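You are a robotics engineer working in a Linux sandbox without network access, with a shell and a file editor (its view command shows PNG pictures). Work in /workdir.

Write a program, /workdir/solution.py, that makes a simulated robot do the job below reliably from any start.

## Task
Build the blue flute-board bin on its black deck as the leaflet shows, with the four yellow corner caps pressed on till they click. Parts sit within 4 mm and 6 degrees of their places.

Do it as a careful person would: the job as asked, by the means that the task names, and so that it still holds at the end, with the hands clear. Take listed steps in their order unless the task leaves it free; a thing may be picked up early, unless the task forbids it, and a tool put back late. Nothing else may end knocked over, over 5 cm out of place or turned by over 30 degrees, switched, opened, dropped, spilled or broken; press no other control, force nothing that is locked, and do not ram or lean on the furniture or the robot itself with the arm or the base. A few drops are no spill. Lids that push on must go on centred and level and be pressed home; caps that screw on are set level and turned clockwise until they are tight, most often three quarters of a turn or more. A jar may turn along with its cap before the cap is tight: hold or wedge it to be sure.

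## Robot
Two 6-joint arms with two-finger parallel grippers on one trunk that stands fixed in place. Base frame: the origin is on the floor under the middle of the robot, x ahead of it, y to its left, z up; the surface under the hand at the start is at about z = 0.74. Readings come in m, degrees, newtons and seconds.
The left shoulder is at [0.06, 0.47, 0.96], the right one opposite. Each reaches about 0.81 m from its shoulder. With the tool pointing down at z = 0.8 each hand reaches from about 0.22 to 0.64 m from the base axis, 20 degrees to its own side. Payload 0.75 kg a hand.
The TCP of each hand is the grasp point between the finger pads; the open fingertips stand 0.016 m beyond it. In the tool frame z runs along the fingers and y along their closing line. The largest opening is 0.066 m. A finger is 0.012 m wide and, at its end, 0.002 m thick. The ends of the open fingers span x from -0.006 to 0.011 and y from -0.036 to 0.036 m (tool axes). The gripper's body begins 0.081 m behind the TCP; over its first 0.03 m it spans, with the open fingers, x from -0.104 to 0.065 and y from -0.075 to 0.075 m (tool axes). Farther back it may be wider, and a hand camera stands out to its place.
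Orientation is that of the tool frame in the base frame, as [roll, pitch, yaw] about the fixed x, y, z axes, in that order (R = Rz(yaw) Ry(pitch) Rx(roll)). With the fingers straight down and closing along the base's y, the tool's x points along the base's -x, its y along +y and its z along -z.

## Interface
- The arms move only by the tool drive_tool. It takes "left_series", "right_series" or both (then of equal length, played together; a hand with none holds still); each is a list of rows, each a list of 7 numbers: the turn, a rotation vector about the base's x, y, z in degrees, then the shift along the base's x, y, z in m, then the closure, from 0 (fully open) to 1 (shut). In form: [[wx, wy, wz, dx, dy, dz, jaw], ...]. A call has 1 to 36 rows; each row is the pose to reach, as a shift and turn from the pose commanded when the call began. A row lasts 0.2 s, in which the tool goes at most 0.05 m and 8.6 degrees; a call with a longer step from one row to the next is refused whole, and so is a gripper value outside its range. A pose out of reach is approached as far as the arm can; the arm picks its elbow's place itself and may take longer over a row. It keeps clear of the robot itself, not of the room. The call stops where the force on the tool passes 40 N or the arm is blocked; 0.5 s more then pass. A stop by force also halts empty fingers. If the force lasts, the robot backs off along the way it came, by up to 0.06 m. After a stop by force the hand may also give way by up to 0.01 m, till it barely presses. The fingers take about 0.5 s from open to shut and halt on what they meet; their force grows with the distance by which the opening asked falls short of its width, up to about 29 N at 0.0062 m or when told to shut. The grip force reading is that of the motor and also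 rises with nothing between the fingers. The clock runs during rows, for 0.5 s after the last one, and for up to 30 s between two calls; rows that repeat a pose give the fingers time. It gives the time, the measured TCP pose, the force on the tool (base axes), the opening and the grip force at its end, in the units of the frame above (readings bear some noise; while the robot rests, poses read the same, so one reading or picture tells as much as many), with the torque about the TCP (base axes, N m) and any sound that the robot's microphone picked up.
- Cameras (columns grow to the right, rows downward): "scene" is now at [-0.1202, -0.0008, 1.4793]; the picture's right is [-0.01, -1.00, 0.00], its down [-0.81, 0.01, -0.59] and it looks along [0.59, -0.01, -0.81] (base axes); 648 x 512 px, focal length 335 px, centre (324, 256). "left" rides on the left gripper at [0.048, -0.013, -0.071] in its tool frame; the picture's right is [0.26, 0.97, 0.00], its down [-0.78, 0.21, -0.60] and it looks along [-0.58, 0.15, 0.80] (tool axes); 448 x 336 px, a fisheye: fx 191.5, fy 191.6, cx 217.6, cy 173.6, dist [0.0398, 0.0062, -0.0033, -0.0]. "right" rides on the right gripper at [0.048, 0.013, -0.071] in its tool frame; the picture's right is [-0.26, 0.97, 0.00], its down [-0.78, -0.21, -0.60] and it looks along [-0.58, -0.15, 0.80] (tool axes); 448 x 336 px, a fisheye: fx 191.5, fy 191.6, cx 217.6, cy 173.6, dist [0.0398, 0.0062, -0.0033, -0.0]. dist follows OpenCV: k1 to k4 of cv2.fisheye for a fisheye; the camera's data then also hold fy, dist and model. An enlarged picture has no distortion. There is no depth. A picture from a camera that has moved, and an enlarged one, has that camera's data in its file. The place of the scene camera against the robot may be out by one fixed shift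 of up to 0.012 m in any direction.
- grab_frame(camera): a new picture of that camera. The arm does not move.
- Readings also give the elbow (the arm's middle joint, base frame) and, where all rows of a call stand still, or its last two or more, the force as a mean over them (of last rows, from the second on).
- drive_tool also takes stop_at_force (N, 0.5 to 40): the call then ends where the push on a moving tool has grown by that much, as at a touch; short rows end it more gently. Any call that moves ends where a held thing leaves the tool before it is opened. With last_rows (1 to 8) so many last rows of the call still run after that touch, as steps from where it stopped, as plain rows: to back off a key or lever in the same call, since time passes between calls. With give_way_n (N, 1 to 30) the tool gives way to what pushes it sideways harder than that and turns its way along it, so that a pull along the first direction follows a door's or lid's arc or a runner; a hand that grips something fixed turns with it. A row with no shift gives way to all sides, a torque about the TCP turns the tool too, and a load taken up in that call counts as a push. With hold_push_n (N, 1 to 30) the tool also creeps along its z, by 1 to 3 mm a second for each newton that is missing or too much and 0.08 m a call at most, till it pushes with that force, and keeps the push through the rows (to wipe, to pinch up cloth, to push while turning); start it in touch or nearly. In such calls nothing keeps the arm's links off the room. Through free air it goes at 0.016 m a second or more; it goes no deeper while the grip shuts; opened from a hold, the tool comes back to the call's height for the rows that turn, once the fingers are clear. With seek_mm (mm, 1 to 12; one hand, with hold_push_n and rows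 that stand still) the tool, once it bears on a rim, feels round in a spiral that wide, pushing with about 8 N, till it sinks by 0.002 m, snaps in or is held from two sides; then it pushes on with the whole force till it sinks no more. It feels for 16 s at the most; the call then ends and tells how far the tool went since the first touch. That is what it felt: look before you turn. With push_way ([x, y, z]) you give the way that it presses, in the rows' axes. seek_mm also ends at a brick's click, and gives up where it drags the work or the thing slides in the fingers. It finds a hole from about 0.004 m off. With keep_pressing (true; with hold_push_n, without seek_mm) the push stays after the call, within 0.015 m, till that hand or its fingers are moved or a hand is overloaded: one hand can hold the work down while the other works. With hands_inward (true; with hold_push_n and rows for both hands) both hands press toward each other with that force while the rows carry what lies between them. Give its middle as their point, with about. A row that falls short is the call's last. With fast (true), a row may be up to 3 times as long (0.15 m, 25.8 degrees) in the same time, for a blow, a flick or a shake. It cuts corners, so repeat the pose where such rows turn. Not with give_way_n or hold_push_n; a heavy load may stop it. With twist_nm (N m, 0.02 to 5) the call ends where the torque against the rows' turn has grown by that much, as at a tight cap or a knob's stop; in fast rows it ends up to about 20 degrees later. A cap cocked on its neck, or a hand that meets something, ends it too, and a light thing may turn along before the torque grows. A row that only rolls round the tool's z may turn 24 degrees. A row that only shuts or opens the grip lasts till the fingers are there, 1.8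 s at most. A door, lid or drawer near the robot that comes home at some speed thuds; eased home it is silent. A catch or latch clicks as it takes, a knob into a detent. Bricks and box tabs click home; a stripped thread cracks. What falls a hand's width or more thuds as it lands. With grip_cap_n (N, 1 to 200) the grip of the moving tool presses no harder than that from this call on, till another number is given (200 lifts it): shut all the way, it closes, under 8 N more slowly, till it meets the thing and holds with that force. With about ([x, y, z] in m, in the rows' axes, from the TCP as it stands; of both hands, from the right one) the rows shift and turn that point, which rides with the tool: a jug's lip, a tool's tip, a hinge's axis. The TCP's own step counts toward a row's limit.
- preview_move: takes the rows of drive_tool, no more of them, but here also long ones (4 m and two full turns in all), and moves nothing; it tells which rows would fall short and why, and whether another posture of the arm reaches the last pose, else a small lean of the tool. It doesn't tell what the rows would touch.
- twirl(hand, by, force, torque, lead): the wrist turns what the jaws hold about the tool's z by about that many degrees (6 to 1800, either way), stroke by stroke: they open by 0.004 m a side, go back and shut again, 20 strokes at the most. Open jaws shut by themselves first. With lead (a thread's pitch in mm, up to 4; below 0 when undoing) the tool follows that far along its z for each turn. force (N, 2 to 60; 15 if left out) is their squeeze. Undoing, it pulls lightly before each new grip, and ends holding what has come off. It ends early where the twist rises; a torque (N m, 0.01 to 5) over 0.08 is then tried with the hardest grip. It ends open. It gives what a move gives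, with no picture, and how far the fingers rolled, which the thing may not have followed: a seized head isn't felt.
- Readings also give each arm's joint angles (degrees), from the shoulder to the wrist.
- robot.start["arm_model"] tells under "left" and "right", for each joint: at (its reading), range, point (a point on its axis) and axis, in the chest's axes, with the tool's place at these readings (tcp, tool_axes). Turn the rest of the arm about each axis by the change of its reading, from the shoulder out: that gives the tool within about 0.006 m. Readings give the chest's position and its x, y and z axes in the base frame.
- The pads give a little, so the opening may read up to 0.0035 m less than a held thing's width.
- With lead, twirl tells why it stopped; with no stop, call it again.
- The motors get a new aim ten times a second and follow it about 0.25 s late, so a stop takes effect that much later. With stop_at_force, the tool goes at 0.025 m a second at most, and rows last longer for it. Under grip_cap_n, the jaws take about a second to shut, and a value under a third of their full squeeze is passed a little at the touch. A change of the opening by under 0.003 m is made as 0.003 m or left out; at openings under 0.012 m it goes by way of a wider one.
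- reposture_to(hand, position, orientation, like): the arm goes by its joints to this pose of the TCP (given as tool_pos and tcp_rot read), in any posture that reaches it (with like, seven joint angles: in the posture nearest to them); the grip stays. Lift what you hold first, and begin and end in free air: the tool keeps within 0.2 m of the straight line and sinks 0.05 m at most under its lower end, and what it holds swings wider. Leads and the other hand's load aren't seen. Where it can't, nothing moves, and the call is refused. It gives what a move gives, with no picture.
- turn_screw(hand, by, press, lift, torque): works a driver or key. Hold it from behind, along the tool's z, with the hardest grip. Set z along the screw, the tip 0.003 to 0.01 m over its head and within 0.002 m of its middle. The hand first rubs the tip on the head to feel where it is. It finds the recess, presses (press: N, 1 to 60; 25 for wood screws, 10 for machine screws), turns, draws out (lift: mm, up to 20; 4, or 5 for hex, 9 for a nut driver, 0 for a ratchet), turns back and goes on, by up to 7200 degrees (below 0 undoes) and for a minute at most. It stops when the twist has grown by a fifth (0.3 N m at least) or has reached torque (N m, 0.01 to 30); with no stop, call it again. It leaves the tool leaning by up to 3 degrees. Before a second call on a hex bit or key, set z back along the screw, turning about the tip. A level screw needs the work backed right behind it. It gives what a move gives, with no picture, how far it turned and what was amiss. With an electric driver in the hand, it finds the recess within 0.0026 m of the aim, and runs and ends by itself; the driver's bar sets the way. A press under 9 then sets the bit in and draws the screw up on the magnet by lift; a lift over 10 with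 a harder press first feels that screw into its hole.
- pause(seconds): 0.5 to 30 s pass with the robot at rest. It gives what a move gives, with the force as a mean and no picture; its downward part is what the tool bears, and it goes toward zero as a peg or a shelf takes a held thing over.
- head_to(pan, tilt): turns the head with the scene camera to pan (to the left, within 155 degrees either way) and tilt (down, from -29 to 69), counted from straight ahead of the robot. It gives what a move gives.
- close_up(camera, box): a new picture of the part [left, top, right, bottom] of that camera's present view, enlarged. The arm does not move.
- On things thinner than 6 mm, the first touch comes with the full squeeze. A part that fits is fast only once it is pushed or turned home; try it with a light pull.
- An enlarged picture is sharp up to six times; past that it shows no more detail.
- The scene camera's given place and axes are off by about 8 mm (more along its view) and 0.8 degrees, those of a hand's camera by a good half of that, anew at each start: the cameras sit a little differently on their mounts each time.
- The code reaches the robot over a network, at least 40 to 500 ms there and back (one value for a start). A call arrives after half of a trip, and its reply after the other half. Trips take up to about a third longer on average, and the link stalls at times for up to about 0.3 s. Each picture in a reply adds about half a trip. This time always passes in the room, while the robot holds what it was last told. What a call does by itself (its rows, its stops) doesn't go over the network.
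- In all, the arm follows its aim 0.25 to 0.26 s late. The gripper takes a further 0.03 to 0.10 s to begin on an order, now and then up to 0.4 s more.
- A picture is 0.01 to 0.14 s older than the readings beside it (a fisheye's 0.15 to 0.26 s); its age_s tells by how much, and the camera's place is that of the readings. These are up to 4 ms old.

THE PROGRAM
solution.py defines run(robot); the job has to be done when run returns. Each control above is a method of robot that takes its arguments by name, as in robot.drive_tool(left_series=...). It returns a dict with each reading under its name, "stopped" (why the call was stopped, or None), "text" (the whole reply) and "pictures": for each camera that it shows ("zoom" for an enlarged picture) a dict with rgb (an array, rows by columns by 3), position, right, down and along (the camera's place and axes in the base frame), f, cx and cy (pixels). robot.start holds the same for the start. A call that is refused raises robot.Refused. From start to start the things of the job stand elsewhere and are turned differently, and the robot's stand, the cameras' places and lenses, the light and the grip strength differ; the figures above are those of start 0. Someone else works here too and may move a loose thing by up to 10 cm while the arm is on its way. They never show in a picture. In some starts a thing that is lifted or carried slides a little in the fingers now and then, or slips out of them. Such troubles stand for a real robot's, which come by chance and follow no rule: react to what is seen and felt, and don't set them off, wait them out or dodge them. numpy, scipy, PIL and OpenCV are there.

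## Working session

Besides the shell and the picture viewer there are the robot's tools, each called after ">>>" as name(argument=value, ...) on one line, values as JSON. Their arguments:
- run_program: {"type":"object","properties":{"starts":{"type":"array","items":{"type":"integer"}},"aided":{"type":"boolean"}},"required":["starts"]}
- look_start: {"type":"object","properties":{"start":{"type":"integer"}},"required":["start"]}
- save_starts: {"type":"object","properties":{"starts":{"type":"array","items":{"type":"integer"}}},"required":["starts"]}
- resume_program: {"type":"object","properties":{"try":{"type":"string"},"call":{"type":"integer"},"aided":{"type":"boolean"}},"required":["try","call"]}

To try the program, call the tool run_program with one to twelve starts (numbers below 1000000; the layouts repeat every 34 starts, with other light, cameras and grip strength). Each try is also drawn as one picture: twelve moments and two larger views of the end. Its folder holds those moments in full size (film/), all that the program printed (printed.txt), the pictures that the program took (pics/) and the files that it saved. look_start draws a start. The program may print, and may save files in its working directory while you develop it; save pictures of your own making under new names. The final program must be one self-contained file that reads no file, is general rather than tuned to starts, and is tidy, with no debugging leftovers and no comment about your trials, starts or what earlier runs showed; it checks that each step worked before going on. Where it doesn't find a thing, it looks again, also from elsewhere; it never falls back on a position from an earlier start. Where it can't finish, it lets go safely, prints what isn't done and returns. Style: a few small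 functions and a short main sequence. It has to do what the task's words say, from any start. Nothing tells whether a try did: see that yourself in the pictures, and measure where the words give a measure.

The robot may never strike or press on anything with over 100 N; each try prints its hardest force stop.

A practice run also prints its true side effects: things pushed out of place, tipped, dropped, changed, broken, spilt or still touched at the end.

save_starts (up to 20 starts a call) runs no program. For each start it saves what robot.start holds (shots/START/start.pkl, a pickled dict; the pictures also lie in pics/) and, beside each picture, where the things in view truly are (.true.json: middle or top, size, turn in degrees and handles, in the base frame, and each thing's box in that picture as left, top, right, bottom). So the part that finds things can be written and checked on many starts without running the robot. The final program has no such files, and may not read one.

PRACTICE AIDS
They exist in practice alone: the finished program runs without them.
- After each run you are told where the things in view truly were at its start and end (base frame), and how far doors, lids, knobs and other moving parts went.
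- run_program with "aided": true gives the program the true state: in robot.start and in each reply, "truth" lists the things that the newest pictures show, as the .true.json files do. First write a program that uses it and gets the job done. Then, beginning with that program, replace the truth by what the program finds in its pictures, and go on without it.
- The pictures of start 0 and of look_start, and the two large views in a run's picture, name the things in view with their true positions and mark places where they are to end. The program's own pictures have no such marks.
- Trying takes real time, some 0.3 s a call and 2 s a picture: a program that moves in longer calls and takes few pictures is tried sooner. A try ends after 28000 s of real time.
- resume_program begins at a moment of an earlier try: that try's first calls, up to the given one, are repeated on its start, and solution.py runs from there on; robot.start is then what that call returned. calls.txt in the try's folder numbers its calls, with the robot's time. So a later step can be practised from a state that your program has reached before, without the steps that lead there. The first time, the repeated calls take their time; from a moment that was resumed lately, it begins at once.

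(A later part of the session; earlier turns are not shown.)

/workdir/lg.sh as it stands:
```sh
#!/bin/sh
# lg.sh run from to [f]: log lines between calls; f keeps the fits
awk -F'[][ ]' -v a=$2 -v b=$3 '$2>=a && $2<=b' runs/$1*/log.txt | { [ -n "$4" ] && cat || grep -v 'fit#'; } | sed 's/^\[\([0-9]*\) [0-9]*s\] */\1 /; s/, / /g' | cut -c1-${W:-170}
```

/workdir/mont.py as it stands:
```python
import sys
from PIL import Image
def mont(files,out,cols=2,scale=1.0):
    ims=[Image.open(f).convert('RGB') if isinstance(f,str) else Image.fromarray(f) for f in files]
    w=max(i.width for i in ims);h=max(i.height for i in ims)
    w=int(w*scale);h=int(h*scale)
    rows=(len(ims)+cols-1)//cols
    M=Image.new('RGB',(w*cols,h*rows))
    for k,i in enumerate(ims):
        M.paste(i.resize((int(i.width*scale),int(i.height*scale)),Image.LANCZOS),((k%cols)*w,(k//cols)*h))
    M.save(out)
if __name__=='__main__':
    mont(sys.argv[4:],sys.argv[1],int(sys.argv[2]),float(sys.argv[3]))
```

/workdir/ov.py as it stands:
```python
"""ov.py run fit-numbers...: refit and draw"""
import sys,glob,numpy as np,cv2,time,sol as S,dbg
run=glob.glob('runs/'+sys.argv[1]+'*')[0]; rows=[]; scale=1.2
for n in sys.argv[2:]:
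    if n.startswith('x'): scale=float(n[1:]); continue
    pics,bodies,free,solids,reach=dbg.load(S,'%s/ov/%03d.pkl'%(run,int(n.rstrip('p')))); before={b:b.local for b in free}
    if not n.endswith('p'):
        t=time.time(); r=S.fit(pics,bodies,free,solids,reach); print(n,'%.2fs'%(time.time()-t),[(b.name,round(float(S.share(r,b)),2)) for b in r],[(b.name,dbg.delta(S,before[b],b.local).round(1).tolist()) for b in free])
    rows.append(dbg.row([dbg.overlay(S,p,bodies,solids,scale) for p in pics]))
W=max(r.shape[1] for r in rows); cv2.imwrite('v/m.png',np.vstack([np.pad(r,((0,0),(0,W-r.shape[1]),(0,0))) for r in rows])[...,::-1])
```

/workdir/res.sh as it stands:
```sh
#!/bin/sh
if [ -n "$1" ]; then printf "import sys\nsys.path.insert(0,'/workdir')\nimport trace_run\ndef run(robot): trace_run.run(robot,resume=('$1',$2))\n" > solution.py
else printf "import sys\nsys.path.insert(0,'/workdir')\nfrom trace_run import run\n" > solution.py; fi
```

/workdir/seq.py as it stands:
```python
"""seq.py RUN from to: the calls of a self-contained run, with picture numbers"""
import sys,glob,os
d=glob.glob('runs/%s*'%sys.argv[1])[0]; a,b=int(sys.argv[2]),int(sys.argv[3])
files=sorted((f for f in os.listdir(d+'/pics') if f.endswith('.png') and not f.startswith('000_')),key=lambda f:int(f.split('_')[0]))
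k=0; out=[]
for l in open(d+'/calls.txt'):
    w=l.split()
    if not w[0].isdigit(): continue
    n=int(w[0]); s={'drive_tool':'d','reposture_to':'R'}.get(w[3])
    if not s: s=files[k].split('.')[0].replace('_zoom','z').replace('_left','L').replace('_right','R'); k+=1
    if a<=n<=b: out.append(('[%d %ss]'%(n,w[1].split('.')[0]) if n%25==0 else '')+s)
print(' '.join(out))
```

>>> run_program(starts=[3403,3405,3416,3417,3418,3433])

```text
start 3403: the program ran to its end; ended at 1350 s after 1062 calls; force stops 0; side effects: none; picture: runs/064_start3403/film.png
truly, at the start (base frame, m): bin deck middle [0.461, 0.038, 0.754], turned -4.0 degrees; grooved corner post middle [0.59, -0.194, 0.806], turned -89.0 degrees; grooved corner post middle [0.591, -0.249, 0.806], turned 1.0 degrees; grooved corner post middle [0.593, -0.304, 0.806], turned -89.0 degrees; grooved corner post middle [0.594, -0.359, 0.806], turned 1.0 degrees; long bin wall middle [0.479, 0.308, 0.791], turned -100.0 degrees; edge channel middle [0.491, -0.316, 0.748], turned 84.0 degrees; long bin wall middle [0.528, 0.299, 0.791], turned -100.0 degrees; edge channel middle [0.555, -0.488, 0.748], turned -29.0 degrees; short bin wall middle [0.331, 0.334, 0.793], turned -100.0 degrees; short bin wall middle [0.381, 0.325, 0.793], turned -100.0 degrees; short bin wall middle [0.43, 0.317, 0.793], turned -100.0 degrees; corner cap middle [0.255, 0.087, 0.748], turned -88.0 degrees; corner cap middle [0.262, -0.043, 0.748], turned 177.0 degrees; corner cap middle [0.383, -0.186, 0.748], turned 84.0 degrees; corner cap middle [0.512, -0.101, 0.748], turned -179.0 degrees
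truly, at the end (base frame, m): bin deck middle [0.453, 0.093, 0.754], turned 79.0 degrees; grooved corner post middle [0.404, 0.204, 0.806], turned -101.0 degrees; grooved corner post middle [0.542, 0.177, 0.806], turned 169.0 degrees; grooved corner post middle [0.365, 0.009, 0.806], turned -11.0 degrees; grooved corner post middle [0.502, -0.019, 0.806], turned 79.0 degrees; long bin wall middle [0.522, 0.078, 0.811], turned -101.0 degrees; edge channel middle [0.522, 0.078, 0.85], turned 79.0 degrees; long bin wall middle [0.384, 0.107, 0.811], turned -101.0 degrees; edge channel middle [0.384, 0.106, 0.85], turned 79.0 degrees; short bin wall middle [0.452, 0.093, 0.791], turned -11.0 degrees; short bin wall middle [0.433, -0.005, 0.813], turned -11.0 degrees; short bin wall middle [0.472, 0.191, 0.813], turned -11.0 degrees; corner cap middle [0.542, 0.177, 0.866], turned 84.0 degrees; corner cap middle [0.404, 0.204, 0.866], turned -22.0 degrees; corner cap middle [0.502, -0.019, 0.866], turned 175.0 degrees; corner cap middle [0.365, 0.009, 0.866], turned 162.0 degrees
The bin is built.

start 3405: the program ran to its end; ended at 1411 s after 1218 calls; force stops 0; side effects: none; picture: runs/064_start3405/film.png
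truly, at the start (base frame, m): bin deck middle [0.436, 0.137, 0.754], turned -9.0 degrees; grooved corner post middle [0.677, -0.114, 0.806], turned -96.0 degrees; grooved corner post middle [0.672, -0.169, 0.806], turned -6.0 degrees; grooved corner post middle [0.666, -0.224, 0.806], turned -96.0 degrees; grooved corner post middle [0.66, -0.278, 0.806], turned -6.0 degrees; long bin wall middle [0.653, 0.391, 0.791], turned -81.0 degrees; edge channel middle [0.51, -0.147, 0.748], turned -92.0 degrees; long bin wall middle [0.702, 0.399, 0.791], turned -81.0 degrees; edge channel middle [0.368, -0.151, 0.748], turned 65.0 degrees; short bin wall middle [0.505, 0.369, 0.793], turned -81.0 degrees; short bin wall middle [0.554, 0.376, 0.793], turned -81.0 degrees; short bin wall middle [0.603, 0.384, 0.793], turned -81.0 degrees; corner cap middle [0.454, -0.032, 0.748], turned -44.0 degrees; corner cap middle [0.46, -0.15, 0.748], turned -8.0 degrees; corner cap middle [0.45, -0.366, 0.748], turned -80.0 degrees; corner cap middle [0.644, 0.13, 0.748], turned 80.0 degrees
truly, at the end (base frame, m): bin deck middle [0.418, -0.046, 0.754], turned 108.0 degrees; grooved corner post middle [0.383, -0.163, 0.806], turned 18.0 degrees; grooved corner post middle [0.321, 0.028, 0.806], turned -72.0 degrees; grooved corner post middle [0.516, -0.12, 0.806], turned 108.0 degrees; grooved corner post middle [0.454, 0.071, 0.806], turned -162.0 degrees; long bin wall middle [0.352, -0.068, 0.811], turned 108.0 degrees; edge channel middle [0.485, -0.026, 0.85], turned -72.0 degrees; long bin wall middle [0.485, -0.025, 0.811], turned 108.0 degrees; edge channel middle [0.352, -0.069, 0.85], turned 108.0 degrees; short bin wall middle [0.417, -0.046, 0.791], turned 18.0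 degrees; short bin wall middle [0.387, 0.049, 0.813], turned 18.0 degrees; short bin wall middle [0.449, -0.141, 0.813], turned 18.0 degrees; corner cap middle [0.516, -0.12, 0.866], turned -95.0 degrees; corner cap middle [0.383, -0.163, 0.866], turned 58.0 degrees; corner cap middle [0.321, 0.028, 0.866], turned 34.0 degrees; corner cap middle [0.454, 0.071, 0.866], turned 132.0 degrees
Trouble: the channel is not where it was
The bin is built.

start 3416: the program ran to its end; ended at 1479 s after 1277 calls; force stops 0; side effects: none; picture: runs/064_start3416/film.png
truly, at the start (base frame, m): bin deck middle [0.504, 0.162, 0.754], turned -91.0 degrees; grooved corner post middle [0.541, -0.087, 0.806], turned -92.0 degrees; grooved corner post middle [0.539, -0.142, 0.806], turned -2.0 degrees; grooved corner post middle [0.537, -0.197, 0.806], turned -92.0 degrees; grooved corner post middle [0.535, -0.252, 0.806], turned -2.0 degrees; long bin wall middle [0.5, 0.481, 0.791], turned -80.0 degrees; edge channel middle [0.369, -0.176, 0.748], turned -92.0 degrees; long bin wall middle [0.549, 0.489, 0.791], turned -80.0 degrees; edge channel middle [0.343, 0.099, 0.748], turned 125.0 degrees; short bin wall middle [0.352, 0.456, 0.793], turned -80.0 degrees; short bin wall middle [0.402, 0.464, 0.793], turned -80.0 degrees; short bin wall middle [0.451, 0.472, 0.793], turned -80.0 degrees; corner cap middle [0.495, -0.004, 0.748], turned -54.0 degrees; corner cap middle [0.412, -0.048, 0.748], turned 98.0 degrees; corner cap middle [0.653, 0.163, 0.748], turned 77.0 degrees; corner cap middle [0.613, -0.19, 0.748], turned -5.0 degrees
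truly, at the end (base frame, m): bin deck middle [0.43, 0.101, 0.754], turned 88.0 degrees; grooved corner post middle [0.503, 0.199, 0.806], turned 178.0 degrees; grooved corner post middle [0.363, 0.204, 0.806], turned -92.0 degrees; grooved corner post middle [0.496, -0.001, 0.806], turned 88.0 degrees; grooved corner post middle [0.356, 0.003, 0.806], turned -2.0 degrees; long bin wall middle [0.499, 0.099, 0.811], turned 88.0 degrees; edge channel middle [0.499, 0.098, 0.85], turned 88.0 degrees; long bin wall middle [0.36, 0.104, 0.811], turned 88.0 degrees; edge channel middle [0.359, 0.104, 0.85], turned -92.0 degrees; short bin wall middle [0.429, 0.101, 0.791], turned -2.0 degrees; short bin wall middle [0.433, 0.201, 0.813], turned -2.0 degrees; short bin wall middle [0.427, 0.001, 0.813], turned -2.0 degrees; corner cap middle [0.363, 0.204, 0.866], turned 20.0 degrees; corner cap middle [0.503, 0.199, 0.866], turned -119.0 degrees; corner cap middle [0.356, 0.003, 0.866], turned 66.0 degrees; corner cap middle [0.496, -0.001, 0.866], turned 64.0 degrees
The bin is built.

start 3417: the program ran to its end; ended at 1711 s after 1175 calls; force stops 0; side effects: none; picture: runs/064_start3417/film.png
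truly, at the start (base frame, m): bin deck middle [0.43, 0.222, 0.754], turned -179.0 degrees; grooved corner post middle [0.494, 0.042, 0.806], turned -101.0 degrees; grooved corner post middle [0.484, -0.012, 0.806], turned -11.0 degrees; grooved corner post middle [0.474, -0.066, 0.806], turned -101.0 degrees; grooved corner post middle [0.463, -0.12, 0.806], turned -11.0 degrees; long bin wall middle [0.5, 0.444, 0.791], turned -94.0 degrees; edge channel middle [0.605, -0.088, 0.748], turned -82.0 degrees; long bin wall middle [0.549, 0.44, 0.791], turned -94.0 degrees; edge channel middle [0.312, 0.002, 0.748], turned -161.0 degrees; short bin wall middle [0.35, 0.455, 0.793], turned -94.0 degrees; short bin wall middle [0.4, 0.451, 0.793], turned -94.0 degrees; short bin wall middle [0.45, 0.448, 0.793], turned -94.0 degrees; corner cap middle [0.283, 0.087, 0.748], turned -158.0 degrees; corner cap middle [0.626, 0.12, 0.748], turned 37.0 degrees; corner cap middle [0.379, -0.283, 0.748], turned 153.0 degrees; corner cap middle [0.233, -0.116, 0.748], turned 154.0 degrees
truly, at the end (base frame, m): bin deck middle [0.473, 0.221, 0.754], turned 93.0 degrees; grooved corner post middle [0.548, 0.124, 0.806], turned 93.0 degrees; grooved corner post middle [0.399, 0.318, 0.806], turned -87.0 degrees; grooved corner post middle [0.538, 0.324, 0.806], turned -177.0 degrees; grooved corner post middle [0.408, 0.118, 0.806], turned 3.0 degrees; long bin wall middle [0.543, 0.225, 0.811], turned -87.0 degrees; edge channel middle [0.404, 0.218, 0.85], turned -87.0 degrees; long bin wall middle [0.404, 0.218, 0.811], turned -87.0 degrees; edge channel middle [0.543, 0.225, 0.85], turned 93.0 degrees; short bin wall middle [0.474, 0.221, 0.791], turned 3.0 degrees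; short bin wall middle [0.469, 0.321, 0.813], turned 3.0 degrees; short bin wall middle [0.479, 0.121, 0.813], turned 2.0 degrees; corner cap middle [0.399, 0.318, 0.866], turned 129.0 degrees; corner cap middle [0.548, 0.124, 0.866], turned 52.0 degrees; corner cap middle [0.408, 0.118, 0.866], turned -135.0 degrees; corner cap middle [0.538, 0.324, 0.866], turned -133.0 degrees
Trouble: the channel is not where it was
The bin is built.

start 3418: the program ran to its end; ended at 462 s after 384 calls; force stops 0; side effects: none; picture: runs/064_start3418/film.png
truly, at the start (base frame, m): bin deck middle [0.523, 0.089, 0.754], turned -22.0 degrees; grooved corner post middle [0.557, -0.078, 0.806], turned -88.0 degrees; grooved corner post middle [0.558, -0.133, 0.806], turned 2.0 degrees; grooved corner post middle [0.56, -0.188, 0.806], turned -88.0 degrees; grooved corner post middle [0.562, -0.243, 0.806], turned 2.0 degrees; long bin wall middle [0.516, 0.368, 0.791], turned -74.0 degrees; edge channel middle [0.351, -0.25, 0.748], turned 66.0 degrees; long bin wall middle [0.565, 0.382, 0.791], turned -74.0 degrees; edge channel middle [0.435, -0.33, 0.748], turned 85.0 degrees; short bin wall middle [0.372, 0.327, 0.793], turned -74.0 degrees; short bin wall middle [0.42, 0.341, 0.793], turned -74.0 degrees; short bin wall middle [0.468, 0.355, 0.793], turned -74.0 degrees; corner cap middle [0.471, -0.11, 0.748], turned 105.0 degrees; corner cap middle [0.478, -0.164, 0.748], turned -9.0 degrees; corner cap middle [0.658, -0.166, 0.748], turned -176.0 degrees; corner cap middle [0.54, -0.343, 0.748], turned 88.0 degrees
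truly, at the end (base frame, m): bin deck middle [0.52, 0.091, 0.754], turned -15.0 degrees; grooved corner post middle [0.557, -0.078, 0.806], turned -88.0 degrees; grooved corner post middle [0.558, -0.133, 0.806], turned 2.0 degrees; grooved corner post middle [0.532, -0.489, 0.8], turned -61.0 degrees; grooved corner post middle [0.562, -0.243, 0.806], turned 2.0 degrees; long bin wall middle [0.516, 0.368, 0.791], turned -74.0 degrees; edge channel middle [0.351, -0.25, 0.748], turned 66.0 degrees; long bin wall middle [0.565, 0.382, 0.791], turned -74.0 degrees; edge channel middle [0.435, -0.33, 0.748], turned 85.0 degrees; short bin wall middle [0.372, 0.327, 0.793], turned -74.0 degrees; short bin wall middle [0.42, 0.341, 0.793], turned -74.0 degrees; short bin wall middle [0.468, 0.355, 0.793], turned -74.0 degrees; corner cap middle [0.471, -0.11, 0.748], turned 105.0 degrees; corner cap middle [0.478, -0.164, 0.748], turned -9.0 degrees; corner cap middle [0.658, -0.166, 0.748], turned -176.0 degrees; corner cap middle [0.54, -0.343, 0.748], turned 88.0 degrees
Trouble: the post is not where it was
Trouble: the post is not where it was
Trouble: the post is not where it was
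Trouble: the post is not where it was
Trouble: the post is not where it was
Trouble: the post is not where it was
Trouble: the post is not where it was
Not finished. Still to be set: 4 x post, 2 x long wall, 2 x short wall, 1 x divider, 2 x channel, 4 x cap

start 3433: the program ran to its end; ended at 1321 s after 1212 calls; force stops 0; side effects: none; picture: runs/064_start3433/film.png
truly, at the start (base frame, m): bin deck middle [0.407, 0.227, 0.754], turned 162.0 degrees; grooved corner post middle [0.571, -0.07, 0.806], turned -84.0 degrees; grooved corner post middle [0.577, -0.124, 0.806], turned 6.0 degrees; grooved corner post middle [0.583, -0.179, 0.806], turned -84.0 degrees; grooved corner post middle [0.589, -0.234, 0.806], turned 6.0 degrees; long bin wall middle [0.487, 0.506, 0.791], turned -66.0 degrees; edge channel middle [0.309, -0.006, 0.748], turned -115.0 degrees; long bin wall middle [0.533, 0.526, 0.791], turned -66.0 degrees; edge channel middle [0.515, 0.033, 0.748], turned -149.0 degrees; short bin wall middle [0.35, 0.445, 0.793], turned -66.0 degrees; short bin wall middle [0.396, 0.465, 0.793], turned -66.0 degrees; short bin wall middle [0.441, 0.486, 0.793], turned -66.0 degrees; corner cap middle [0.592, 0.238, 0.748], turned 161.0 degrees; corner cap middle [0.378, -0.125, 0.748], turned 14.0 degrees; corner cap middle [0.273, -0.152, 0.748], turned 138.0 degrees; corner cap middle [0.356, -0.196, 0.748], turned 143.0 degrees
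truly, at the end (base frame, m): bin deck middle [0.382, 0.061, 0.754], turned 25.0 degrees; grooved corner post middle [0.502, 0.04, 0.806], turned 115.0 degrees; grooved corner post middle [0.262, 0.082, 0.806], turned -65.0 degrees; grooved corner post middle [0.443, 0.167, 0.806], turned -155.0 degrees; grooved corner post middle [0.321, -0.045, 0.806], turned 25.0 degrees; long bin wall middle [0.352, 0.124, 0.811], turned 25.0 degrees; edge channel middle [0.411, -0.003, 0.85], turned 25.0 degrees; long bin wall middle [0.412, -0.002, 0.811], turned 25.0 degrees; edge channel middle [0.352, 0.124, 0.85], turned -155.0 degrees; short bin wall middle [0.382, 0.061, 0.791], turned -65.0 degrees; short bin wall middle [0.291, 0.019, 0.813], turned -65.0 degrees; short bin wall middle [0.473, 0.103, 0.813], turned -65.0 degrees; corner cap middle [0.321, -0.045, 0.866], turned -180.0 degrees; corner cap middle [0.502, 0.04, 0.866], turned 21.0 degrees; corner cap middle [0.443, 0.167, 0.866], turned -136.0 degrees; corner cap middle [0.262, 0.082, 0.866], turned 100.0 degrees
The bin is built.
```

View /workdir/runs/064_start3418/film.png

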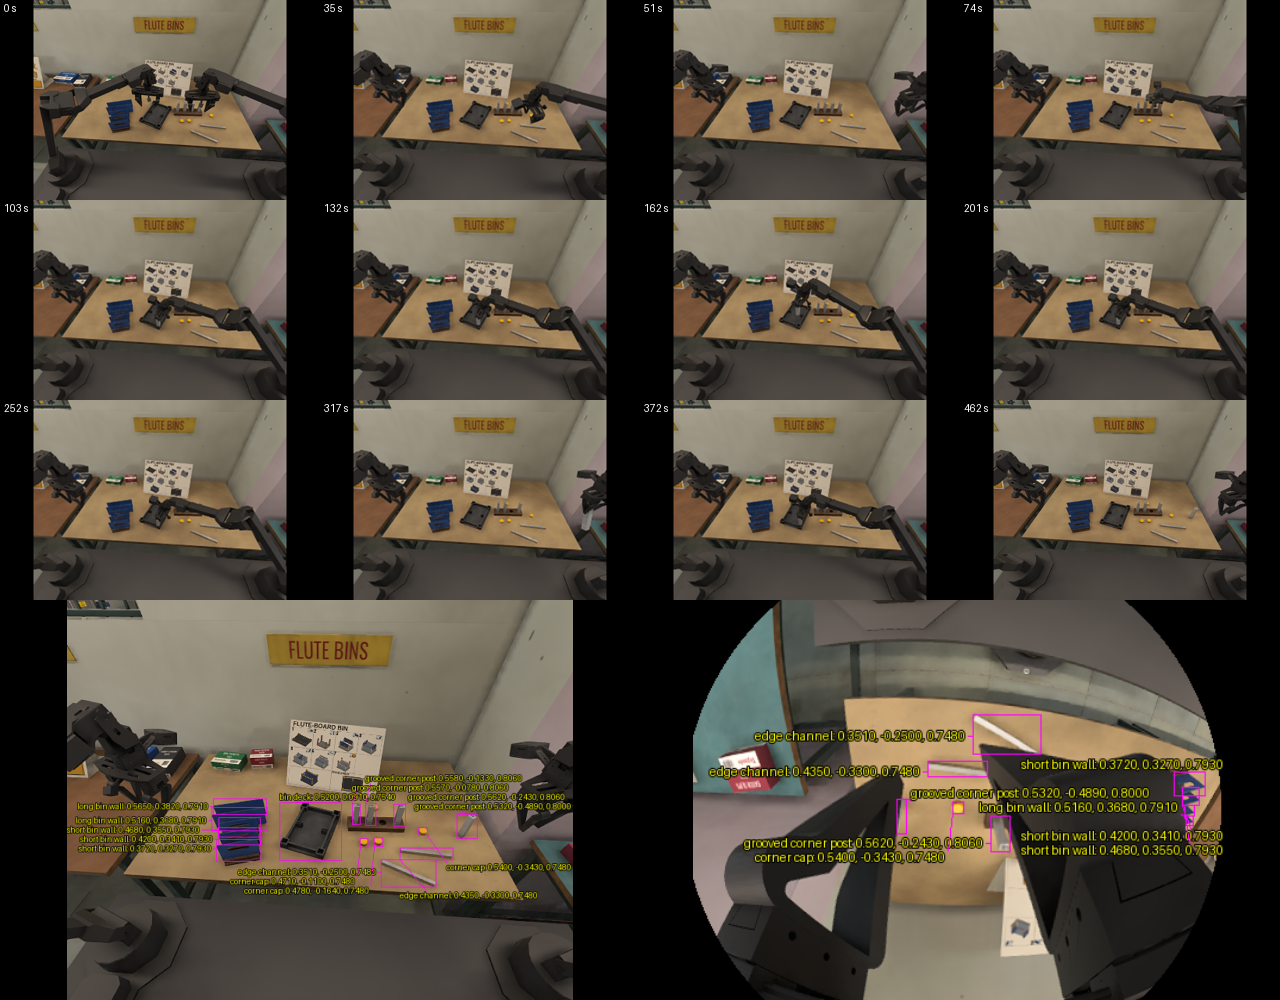

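```bash
cd /workdir; python seq.py 064_start3418 0 384
```

```text
R d 003L R d 006R d d d d 013z 014z 015z 016z d d d 022R d d d d d 030L [25 50s]d d d d d 038R 039z d d d d d 047R 048R 049z 050z d d 054R 055z 056z d 058R 059z 060z [50 79s]d d d d d 067R 068z 069z d d d 074R 075R 076z 077z d d 081R 082z 083z d d 087R 088z 089z [75 106s]d 091R 092z 093z d d 097R 098z 099z d d 103R 104z 105z d d 108R 109z 110z d d 114R 115z 116z d [100 129s]118R 119z 120z d d 124R 125z 126z d 128R 129z 130z d d d 135R 136z 137z d d d d 143z 144z 145z [125 156s]146z d d 150R 151R 152z 153z d d 157R 158z 159z d d 162R 163z 164z d d 168R 169z 170z d d 173R [150 185s]174z 175z d d 179R 180z 181z d 183R 184z 185z d d 188R 189z 190z d d 194R 195z 196z d 198R 199z 200z [175 209s]d d d 205R 206z 207z d d d d 212z 213z 214z 215z d d 219R 220R 221z 222z d d 226R 227z 228z [200 241s]d d 231R 232z 233z d d 236R 237z 238z d 241R 242z 243z d d 246R 247z 248z d d 251R 252z 253z d [225 265s]255R 256z 258z d d d 262R 263z 264z d d d d 270z 271z 272z 273z d d 276R 277R 278z 279z d d [250 299s]283R 284z 285z d d 288R 289z 290z d 292R 293z 294z d d d d 300z 301z 302z 303z d d 306R 307R 308z [275 328s]309z d d 313R 314z 315z d d 318R 319z 320z d 322R 323z 324z d d d 328R 329z 330z d d d d [300 358s]336z 337z 338z 339z d d 342R 343R 344z 345z d d 349R 350z 351z d d 354R 355z 356z d d 359R 360z 361z [325 387s]d d 364R 365z 366z d 369R 370z 371z d d d 375R 376z 377z d d d d 382z 383z 384z 385z d d [350 418s]389R 390R 391z 392z d d 395R 396z 397z d 399R 400z 401z d d d 405R 406z 407z d d d d 413R d [375 449s]d d d d d d 421z 422z 423z 424z
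```

```bash
cd /workdir; P=runs/064_start3418/pics; f(){ for n in "$@"; do ls $P/${n}_*.png; done; }; python mont.py v/m.png 3 0.72 $(f 067 068 069 081 082 083 128 129 130 135 136 137)
```

```text
(no output)
```

View /workdir/v/m.png

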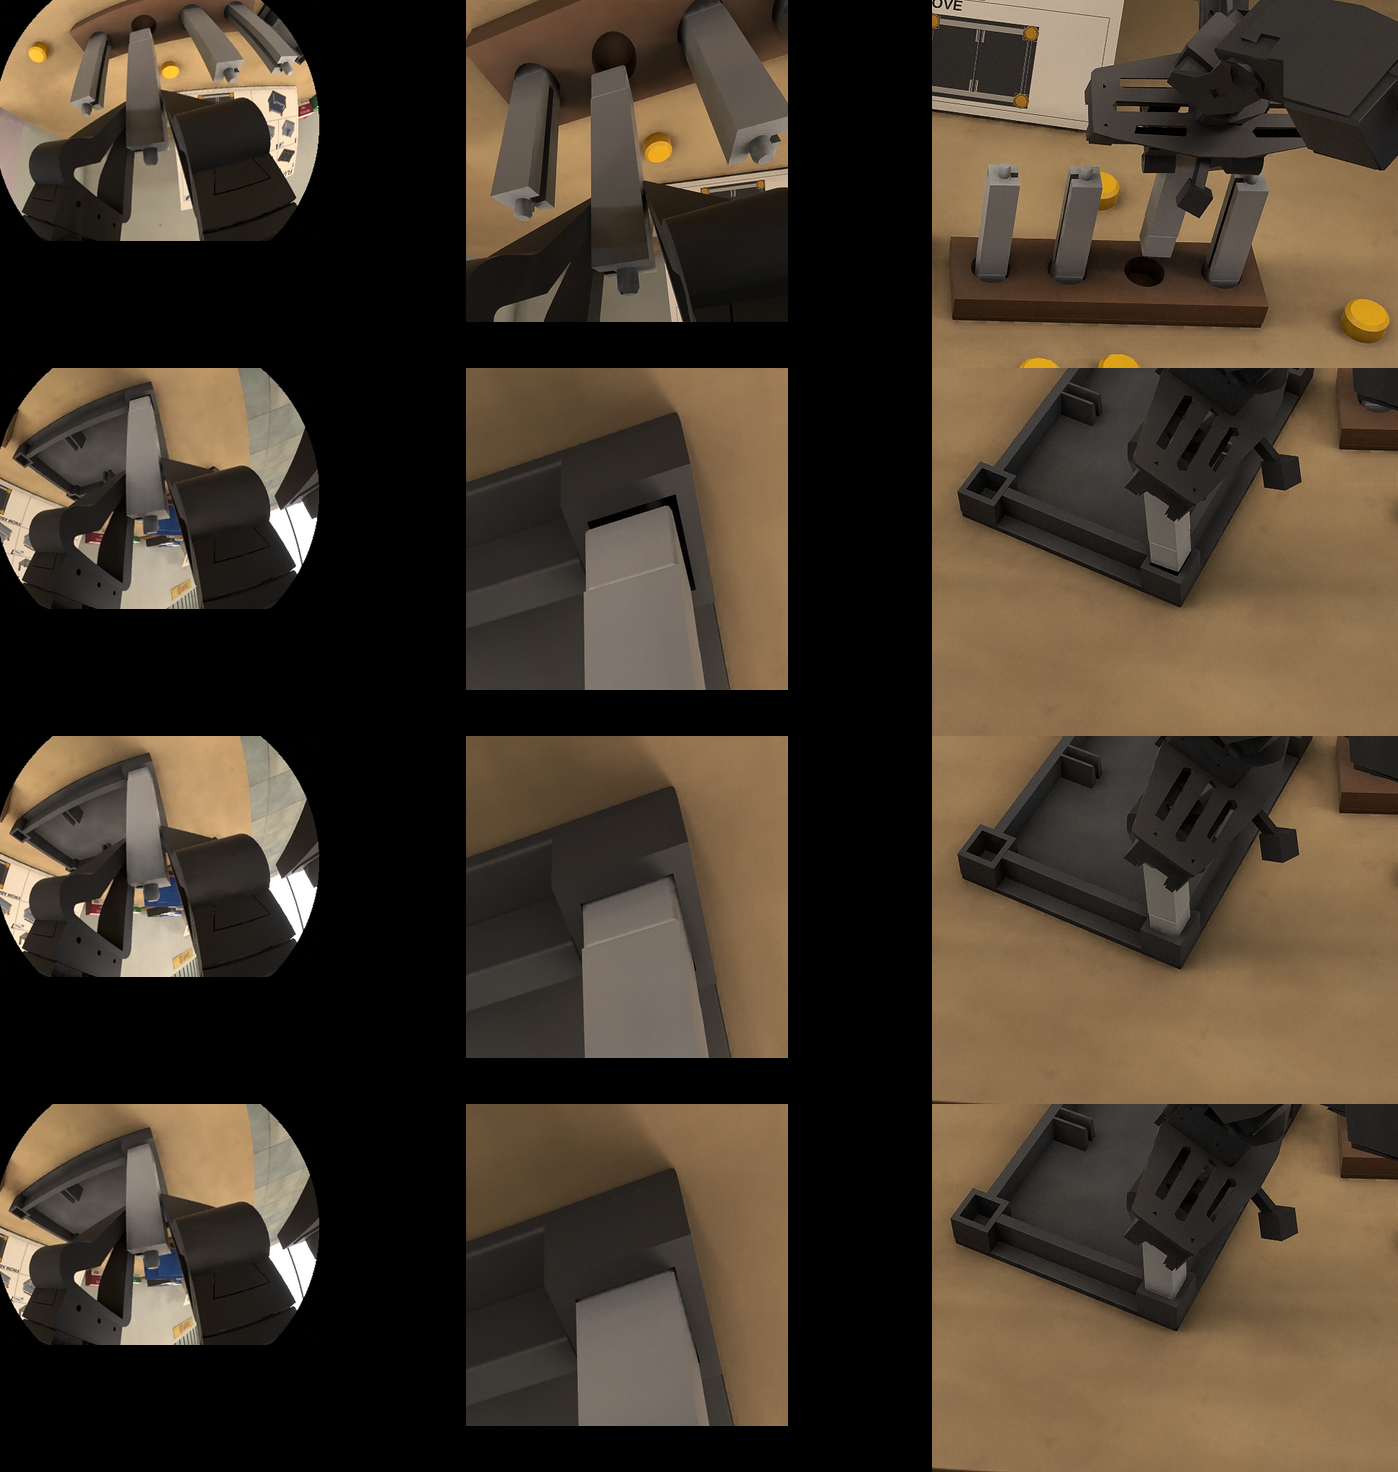

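```bash
cd /workdir; ./res.sh; echo 1 > v/STOP
```

```text
(no output)
```

>>> run_program(starts=[3418], aided=true)

```text
start 3418: the program ran to its end; ended at 123 s after 93 calls; force stops 0; side effects: fb post2 is still touched; picture: runs/065_start3418/film.png
truly, at the start (base frame, m): bin deck middle [0.523, 0.089, 0.754], turned -22.0 degrees; grooved corner post middle [0.557, -0.078, 0.806], turned -88.0 degrees; grooved corner post middle [0.558, -0.133, 0.806], turned 2.0 degrees; grooved corner post middle [0.56, -0.188, 0.806], turned -88.0 degrees; grooved corner post middle [0.562, -0.243, 0.806], turned 2.0 degrees; long bin wall middle [0.516, 0.368, 0.791], turned -74.0 degrees; edge channel middle [0.351, -0.25, 0.748], turned 66.0 degrees; long bin wall middle [0.565, 0.382, 0.791], turned -74.0 degrees; edge channel middle [0.435, -0.33, 0.748], turned 85.0 degrees; short bin wall middle [0.372, 0.327, 0.793], turned -74.0 degrees; short bin wall middle [0.42, 0.341, 0.793], turned -74.0 degrees; short bin wall middle [0.468, 0.355, 0.793], turned -74.0 degrees; corner cap middle [0.471, -0.11, 0.748], turned 105.0 degrees; corner cap middle [0.478, -0.164, 0.748], turned -9.0 degrees; corner cap middle [0.658, -0.166, 0.748], turned -176.0 degrees; corner cap middle [0.54, -0.343, 0.748], turned 88.0 degrees
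truly, at the end (base frame, m): bin deck middle [0.526, 0.093, 0.754], turned -22.0 degrees; grooved corner post middle [0.409, 0.066, 0.807], turned -22.0 degrees; grooved corner post middle [0.562, -0.243, 0.806], turned 2.0 degrees; long bin wall middle [0.516, 0.368, 0.791], turned -74.0 degrees; edge channel middle [0.351, -0.25, 0.748], turned 66.0 degrees; long bin wall middle [0.565, 0.382, 0.791], turned -74.0 degrees; edge channel middle [0.435, -0.33, 0.748], turned 85.0 degrees; short bin wall middle [0.372, 0.327, 0.793], turned -74.0 degrees; short bin wall middle [0.42, 0.341, 0.793], turned -74.0 degrees; short bin wall middle [0.468, 0.355, 0.793], turned -74.0 degrees; corner cap middle [0.471, -0.11, 0.748], turned 105.0 degrees; corner cap middle [0.478, -0.164, 0.748], turned -9.0 degrees; corner cap middle [0.658, -0.166, 0.748], turned -176.0 degrees; corner cap middle [0.54, -0.343, 0.748], turned 88.0 degrees; post stand middle [0.559, -0.16, 0.752], turned -88.0 degrees; wall rack middle [0.468, 0.355, 0.751], turned -74.0 degrees
```

```bash
cd /workdir; rm v/STOP; cp sol.py solution.py; W=220 ./lg.sh 065 0 200 f
```

```text
3 fit#000 0.0s fi=0.64 fi=0.65 | left[-0.3 3.1 -7.6 -0.1 0.0 -0.3]
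6 fit#001 0.0s fi=0.53 fi=0.73 | right[2.1 3.0 3.8 -0.1 0.3 -0.4]
10 SURVEY
13 fit#002 1.2s ra=0.86 di=0.86 wa=0.83 wa=0.88 wa=0.89 wa=0.64 de=0.90 st=0.93 po=0.60 po=0.44 po=0.46 po=0.40 | scene[-0.1 -2.7 -6.2 -0.1 0.0 0.0] rack[-1.2 0.9 0.0 0.0 0.0 0.2] wall[0.0 0.1 0.0 -2.2 -0.0 0.1] deck[-0.
13 fit#003 0.7s ra=0.86 di=0.91 wa=0.87 wa=0.89 wa=0.89 wa=0.63 de=0.90 st=0.93 po=0.58 po=0.45 po=0.45 po=0.42 | 
13 fit#004 1.3s ra=0.87 di=0.92 wa=0.90 wa=0.89 wa=0.89 wa=0.63 de=0.90 st=0.93 po=0.58 po=0.47 po=0.45 po=0.43 ca=0.72 ca=0.68 ca=0.77 ch=0.94 ch=0.93 | cap[-1.1 -0.2 -0.0 0.0 0.0 0.0] cap[-0.8 0.2 -0.0 -0.0 0.0 0.0] ch
14 fit#005 0.2s po=0.67 po=0.48 po=0.63 po=0.51 | 
14 fit#006 0.1s po=0.57 po=0.62 po=0.59 po=0.62 | 
14 fit#007 0.1s po=0.81 po=0.78 po=0.77 po=0.88 | 
14 fit#008 0.1s po=0.88 po=0.67 po=0.88 po=0.71 | 
14 DIFFERS ['cap(658,-166,-176) e[-180.0 2.0 -0.0] a-0 tilt0']
18 fit#009 0.3s ra=0.57 di=0.46 wa=0.33 wa=0.46 wa=0.48 wa=0.50 de=0.52 st=0.84 po=0.74 po=0.58 po=0.62 po=0.24 ca=0.44 ca=0.24 ca=0.40 ch=0.84 ch=0.80 | hand[9.4 4.0 -6.2 1.2 1.0 -2.2]
18 fit#010 0.3s ra=0.57 di=0.50 wa=0.33 wa=0.46 wa=0.48 wa=0.50 de=0.51 st=0.84 po=0.74 po=0.60 po=0.62 po=0.24 ca=0.44 ca=0.24 ca=0.44 ch=0.85 ch=0.80 | 
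18 fit#011 0.3s ra=0.57 di=0.46 wa=0.33 wa=0.46 wa=0.48 wa=0.50 de=0.52 st=0.84 po=0.74 po=0.58 po=0.62 po=0.24 ca=0.44 ca=0.24 ca=0.40 ch=0.84 ch=0.80 | hand[9.4 4.0 -6.2 1.2 1.0 -2.2]
18 fit#012 0.3s ra=0.57 di=0.50 wa=0.33 wa=0.46 wa=0.48 wa=0.50 de=0.51 st=0.84 po=0.74 po=0.60 po=0.62 po=0.24 ca=0.44 ca=0.24 ca=0.44 ch=0.85 ch=0.80 | 
24 fit#013 0.3s ra=0.72 di=0.69 wa=0.69 wa=0.71 wa=0.67 wa=0.47 de=0.80 st=0.50 po=0.00 po=0.00 po=0.00 po=0.00 ca=0.21 ca=0.42 ca=0.33 ch=0.64 ch=0.40 | hand[-2.8 1.5 3.2 0.2 2.3 1.2]
24 fit#014 0.2s ra=0.71 di=0.69 wa=0.69 wa=0.71 wa=0.69 wa=0.47 de=0.80 st=0.50 po=0.00 po=0.00 po=0.00 po=0.00 ca=0.29 ca=0.42 ca=0.33 ch=0.64 ch=0.40 | 
24 fit#015 0.2s ra=0.72 di=0.69 wa=0.69 wa=0.71 wa=0.67 wa=0.47 de=0.80 st=0.50 po=0.00 po=0.00 po=0.00 po=0.00 ca=0.21 ca=0.42 ca=0.33 ch=0.64 ch=0.40 | hand[-2.8 1.5 3.2 0.2 2.3 1.2]
24 fit#016 0.2s ra=0.71 di=0.69 wa=0.69 wa=0.71 wa=0.69 wa=0.47 de=0.80 st=0.50 po=0.00 po=0.00 po=0.00 po=0.00 ca=0.29 ca=0.42 ca=0.33 ch=0.64 ch=0.40 | 
30 fit#017 0.2s ra=0.00 di=0.00 wa=0.00 wa=0.00 wa=0.00 wa=0.00 de=0.40 st=0.80 po=0.56 po=0.61 po=0.69 po=0.65 ca=0.32 ca=0.37 ca=0.34 ch=0.64 ch=0.80 | hand[-3.3 2.0 0.3 -0.0 -0.1 0.2]
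30 fit#018 0.2s ra=0.00 di=0.00 wa=0.00 wa=0.00 wa=0.00 wa=0.00 de=0.38 st=0.78 po=0.56 po=0.59 po=0.69 po=0.65 ca=0.36 ca=0.37 ca=0.32 ch=0.64 ch=0.80 | 
30 fit#019 0.2s ra=0.00 di=0.00 wa=0.00 wa=0.00 wa=0.00 wa=0.00 de=0.38 st=0.80 po=0.56 po=0.61 po=0.71 po=0.65 ca=0.39 ca=0.37 ca=0.32 ch=0.64 ch=0.80 | hand[6.4 -1.1 -5.9 1.5 -0.1 -2.0]
30 fit#020 0.2s ra=0.00 di=0.00 wa=0.00 wa=0.00 wa=0.00 wa=0.00 de=0.38 st=0.78 po=0.56 po=0.59 po=0.69 po=0.65 ca=0.39 ca=0.37 ca=0.32 ch=0.64 ch=0.80 | 
31 POSTURE cap (658,-172,15) 30 True shown
33 TAKE right post (559,-194,-88) lean 30 head 2 tilt 0 cost 1.3
37 fit#030 0.3s ra=0.00 di=0.00 wa=0.00 wa=0.00 wa=0.00 wa=0.00 de=0.65 st=0.84 po=0.85 po=0.65 po=0.82 po=0.86 ca=0.56 ca=0.00 ca=0.00 ch=0.00 ch=0.00 ca=0.57 | hand[2.2 6.2 -1.3 -0.3 0.1 -0.6]
37 fit#031 0.3s ra=0.00 di=0.00 wa=0.00 wa=0.00 wa=0.00 wa=0.00 de=0.65 st=0.84 po=0.86 po=0.65 po=0.82 po=0.86 ca=0.56 ca=0.00 ca=0.00 ch=0.00 ch=0.00 ca=0.57 | 
37 fit#032 0.3s ra=0.00 di=0.00 wa=0.00 wa=0.00 wa=0.00 wa=0.00 de=0.65 st=0.84 po=0.85 po=0.65 po=0.82 po=0.86 ca=0.56 ca=0.00 ca=0.00 ch=0.00 ch=0.00 ca=0.57 | hand[3.0 0.9 -8.4 -0.4 -1.0 -2.8]
37 fit#033 0.3s ra=0.00 di=0.00 wa=0.00 wa=0.00 wa=0.00 wa=0.00 de=0.65 st=0.84 po=0.85 po=0.65 po=0.82 po=0.86 ca=0.56 ca=0.00 ca=0.00 ch=0.00 ch=0.00 ca=0.57 | 
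40 fit#034 1.3s po=0.82 st=0.97 po=0.90 po=0.85 po=0.90 ca=0.78 ca=0.71 ca=0.78 ch=0.00 ch=0.00 ca=0.81 | 
44 fit#035 1.0s po=0.79 st=0.97 po=0.94 po=0.91 po=0.87 ca=0.85 ca=0.71 ca=0.76 ch=0.00 ch=0.00 ca=0.83 | 
48 fit#036 0.6s po=0.76 st=0.97 po=0.94 po=0.87 po=0.86 ca=0.88 ca=0.69 ca=0.78 ch=0.00 ch=0.00 ca=0.63 | 
56 fit#047 0.2s po=0.58 | grip[3.8 -1.3 -4.7 0.0 -3.1 0.0]
56 fit#048 0.1s po=0.59 | hand[0.1 -0.7 0.8 0.1 -0.3 0.1] grip[3.8 -1.3 -4.8 0.0 -3.2 0.0]
56 fit#049 0.1s po=0.55 | hand[0.3 -1.1 3.0 -0.1 -0.2 0.1] grip[4.8 -0.2 -8.2 0.5 -4.0 0.0]
56 INSERT post (-100,-70,0) joints [55 60 51 8 44 -14]
60 fit#050 0.3s ra=0.71 di=0.30 wa=0.00 wa=0.00 wa=0.00 wa=0.17 de=0.83 st=0.61 po=0.00 po=0.00 po=0.00 ca=0.00 ca=0.00 ca=0.00 ch=0.00 ch=0.00 ca=0.00 | hand[5.4 -1.6 -1.5 1.3 -0.1 0.9]
60 fit#051 0.2s ra=0.71 di=0.30 wa=0.00 wa=0.00 wa=0.00 wa=0.17 de=0.82 st=0.61 po=0.00 po=0.00 po=0.00 ca=0.00 ca=0.00 ca=0.00 ch=0.00 ch=0.00 ca=0.00 | 
60 fit#052 0.2s ra=0.72 di=0.30 wa=0.00 wa=0.00 wa=0.00 wa=0.23 de=0.82 st=0.61 po=0.00 po=0.00 po=0.00 ca=0.00 ca=0.00 ca=0.00 ch=0.00 ch=0.00 ca=0.00 | hand[7.1 2.9 -8.7 0.8 -0.2 -2.1]
60 fit#053 0.2s ra=0.72 di=0.30 wa=0.00 wa=0.00 wa=0.00 wa=0.23 de=0.82 st=0.61 po=0.00 po=0.00 po=0.00 ca=0.00 ca=0.00 ca=0.00 ch=0.00 ch=0.00 ca=0.00 | 
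63 fit#064 0.4s po=0.50 de=0.89 | hand[-1.6 1.5 1.4 0.6 0.3 -0.3] grip[1.8 -0.2 -2.5 0.8 -1.3 0.1]
63 fit#065 0.3s po=0.49 de=0.88 | hand[-1.7 1.5 1.5 0.5 0.3 -0.3] grip[1.8 -0.2 -2.6 0.8 -1.4 0.1]
63 fit#066 0.3s po=0.47 de=0.89 | hand[-1.2 0.6 0.8 0.3 0.1 -0.2] grip[-1.0 -0.7 -5.2 0.1 0.4 0.3]
63 offset [0.9 -4.8 144.3 1.1 -1.8 -1.6] grip [5.6 -7.0 -4.4] lean [-0.0 -0.0] Fz 2.7
68 fit#067 0.2s po=0.47 de=0.85 | grip[1.4 -0.1 1.4 1.1 -0.8 -0.2]
68 fit#068 0.3s po=0.48 de=0.85 | grip[-2.7 -0.7 -2.1 0.3 1.7 0.3]
68 fit#069 0.3s po=0.48 de=0.85 | grip[1.5 -0.1 1.5 1.1 -0.9 -0.2]
68 offset [1.6 -1.2 24.5 0.4 -0.1 0.5] grip [6.9 -5.5 -5.2] lean [-0.0 0.0] Fz 3.6
73 fit#070 0.2s po=0.48 de=0.84 | grip[-0.1 -0.2 0.2 1.1 0.1 -0.2]
73 fit#071 0.3s po=0.48 de=0.85 | grip[-0.3 -0.3 0.3 1.1 0.2 -0.1]
73 fit#072 0.3s po=0.48 de=0.84 | grip[-0.1 -0.2 0.2 1.1 0.1 -0.2]
73 offset [1.1 -0.7 25.2 -0.3 -0.2 0.0] grip [6.8 -5.3 -5.1] lean [0.0 -0.0] Fz 3.6
78 fit#073 0.2s po=0.49 de=0.85 | grip[0.1 -0.1 -0.1 1.2 -0.1 -0.2]
78 fit#074 0.3s po=0.49 de=0.85 | grip[0.1 -0.1 -0.0 1.2 -0.1 -0.2]
78 fit#075 0.3s po=0.49 de=0.86 | grip[-4.1 -0.7 -3.6 0.4 2.4 0.3]
78 offset [-0.2 0.0 26.4 -0.1 -0.2 -0.1] grip [7.0 -5.4 -5.2] lean [-0.0 0.0] Fz 2.6
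82 fit#076 0.2s po=0.50 de=0.84 | grip[-1.6 -0.3 -1.8 1.4 0.1 0.1] deck[0.4 1.3 -0.0 -0.0 -0.0 -0.2]
82 fit#077 0.4s po=0.48 de=0.86 | grip[-2.4 -0.3 -2.6 1.3 0.8 0.2] deck[0.4 1.3 -0.0 -0.0 -0.0 -0.2]
82 fit#078 0.3s po=0.47 de=0.86 | grip[-2.4 -0.3 -2.6 1.2 0.9 0.1] deck[0.4 1.3 -0.0 -0.0 -0.0 -0.2]
82 offset [-0.1 -0.3 19.3 0.3 0.1 -0.3] grip [5.6 -7.3 -5.1] lean [0.0 0.0] Fz 7.5
85 press 10 sank 0.8 F [2.8 4.8 12.0] opening 18.9
88 fit#079 0.4s po=0.34 de=0.81 | grip[0.9 1.5 -1.4 -0.2 -0.8 0.6] deck[1.3 5.0 -0.0 -0.0 -0.0 0.2]
88 fit#080 0.3s po=0.36 de=0.81 | grip[3.0 1.8 0.5 0.0 -2.3 0.4] deck[1.3 5.0 -0.0 -0.0 -0.0 0.2]
88 fit#081 0.3s po=0.46 de=0.84 | grip[-1.3 -1.1 3.2 0.0 4.4 -0.0] deck[1.3 5.0 -0.0 -0.0 -0.0 0.2]
88 offset [-1.7 -4.4 12.3 -3.2 1.2 0.2] grip [4.0 -4.2 -0.7] lean [0.0 0.0] Fz 9.0
90 press 15 sank 9.8 F [0.3 0.5 11.6] opening 18.9
93 fit#082 0.3s po=0.27 de=0.84 | grip[-0.3 1.0 2.0 -0.1 -0.1 -0.1] deck[-0.2 -1.1 -0.0 -0.0 -0.0 0.4]
93 fit#083 0.3s po=0.29 de=0.84 | grip[1.9 0.6 -2.7 -0.5 -6.4 0.0] deck[-0.2 -1.1 -0.0 -0.0 -0.0 0.4]
93 fit#084 0.3s po=0.34 de=0.84 | grip[3.8 1.2 -5.4 -0.1 -8.1 -0.1] deck[-0.2 -1.1 -0.0 -0.0 -0.0 0.4]
93 TROUBLE the post is not where it was
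```

```bash
cd /workdir; python ov.py 065 x1.0 36 47 73 82
```

```text
36 0.65s [('post', 0.76), ('stand', 0.97), ('post', 0.94), ('post', 0.87), ('post', 0.86), ('cap', 0.88), ('cap', 0.69), ('cap', 0.78), ('channel', 0.0), ('channel', 0.0), ('cap', 0.63)] [('right hand', [-0.1, 0.3, -0.1, -0.3, 0.2, -0.1]), ('grip', [0.0, 0.0, 0.0, 0.0, 0.0, 0.0]), ('post', [-0.2, -0.2, 0.2, -0.1, 0.2, 0.1]), ('stand', [-0.0, -0.0, -0.0, -0.0, 0.0, -0.0]), ('post', [0.0, -0.0, -0.2, 0.0, 0.1, 0.1]), ('post', [-0.0, 0.1, -0.1, 0.1, 0.1, -0.0]), ('post', [-0.0, -0.3, -0.1, -0.2, 0.0, -0.0]), ('cap', [-0.0, 0.0, 0.0, 0.0, 0.0, 0.0]), ('cap', [-0.0, -0.0, -0.0, -0.0, 0.0, 0.0]), ('cap', [0.0, 0.0, -0.0, -0.0, 0.0, 0.0]), ('channel', [-0.0, 0.0, -0.0, 0.0, 0.0, -0.0]), ('channel', [0.0, 0.0, 0.0, -0.0, -0.0, -0.0]), ('cap', [-0.1, 0.4, -0.0, 0.0, 0.0, 0.0])]
47 0.16s [('post', 0.58)] [('right hand', [-0.1, -0.6, -0.0, -0.0, -0.0, 0.1]), ('grip', [3.8, -1.3, -4.7, 0.0, -3.1, 0.0])]
73 0.21s [('post', 0.49), ('deck', 0.85)] [('right hand', [0.0, 0.4, 0.3, 0.2, 0.0, -0.1]), ('grip', [0.1, -0.1, -0.1, 1.2, -0.1, -0.2]), ('deck', [0.1, 0.0, -0.0, 0.0, -0.1, -0.0])]
82 0.30s [('post', 0.27), ('deck', 0.84)] [('right hand', [0.2, 0.1, -0.0, 0.0, 0.0, 0.0]), ('grip', [-0.3, 1.0, 2.0, -0.1, -0.1, -0.1]), ('deck', [-0.2, -1.1, -0.0, -0.0, -0.0, 0.4])]
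```

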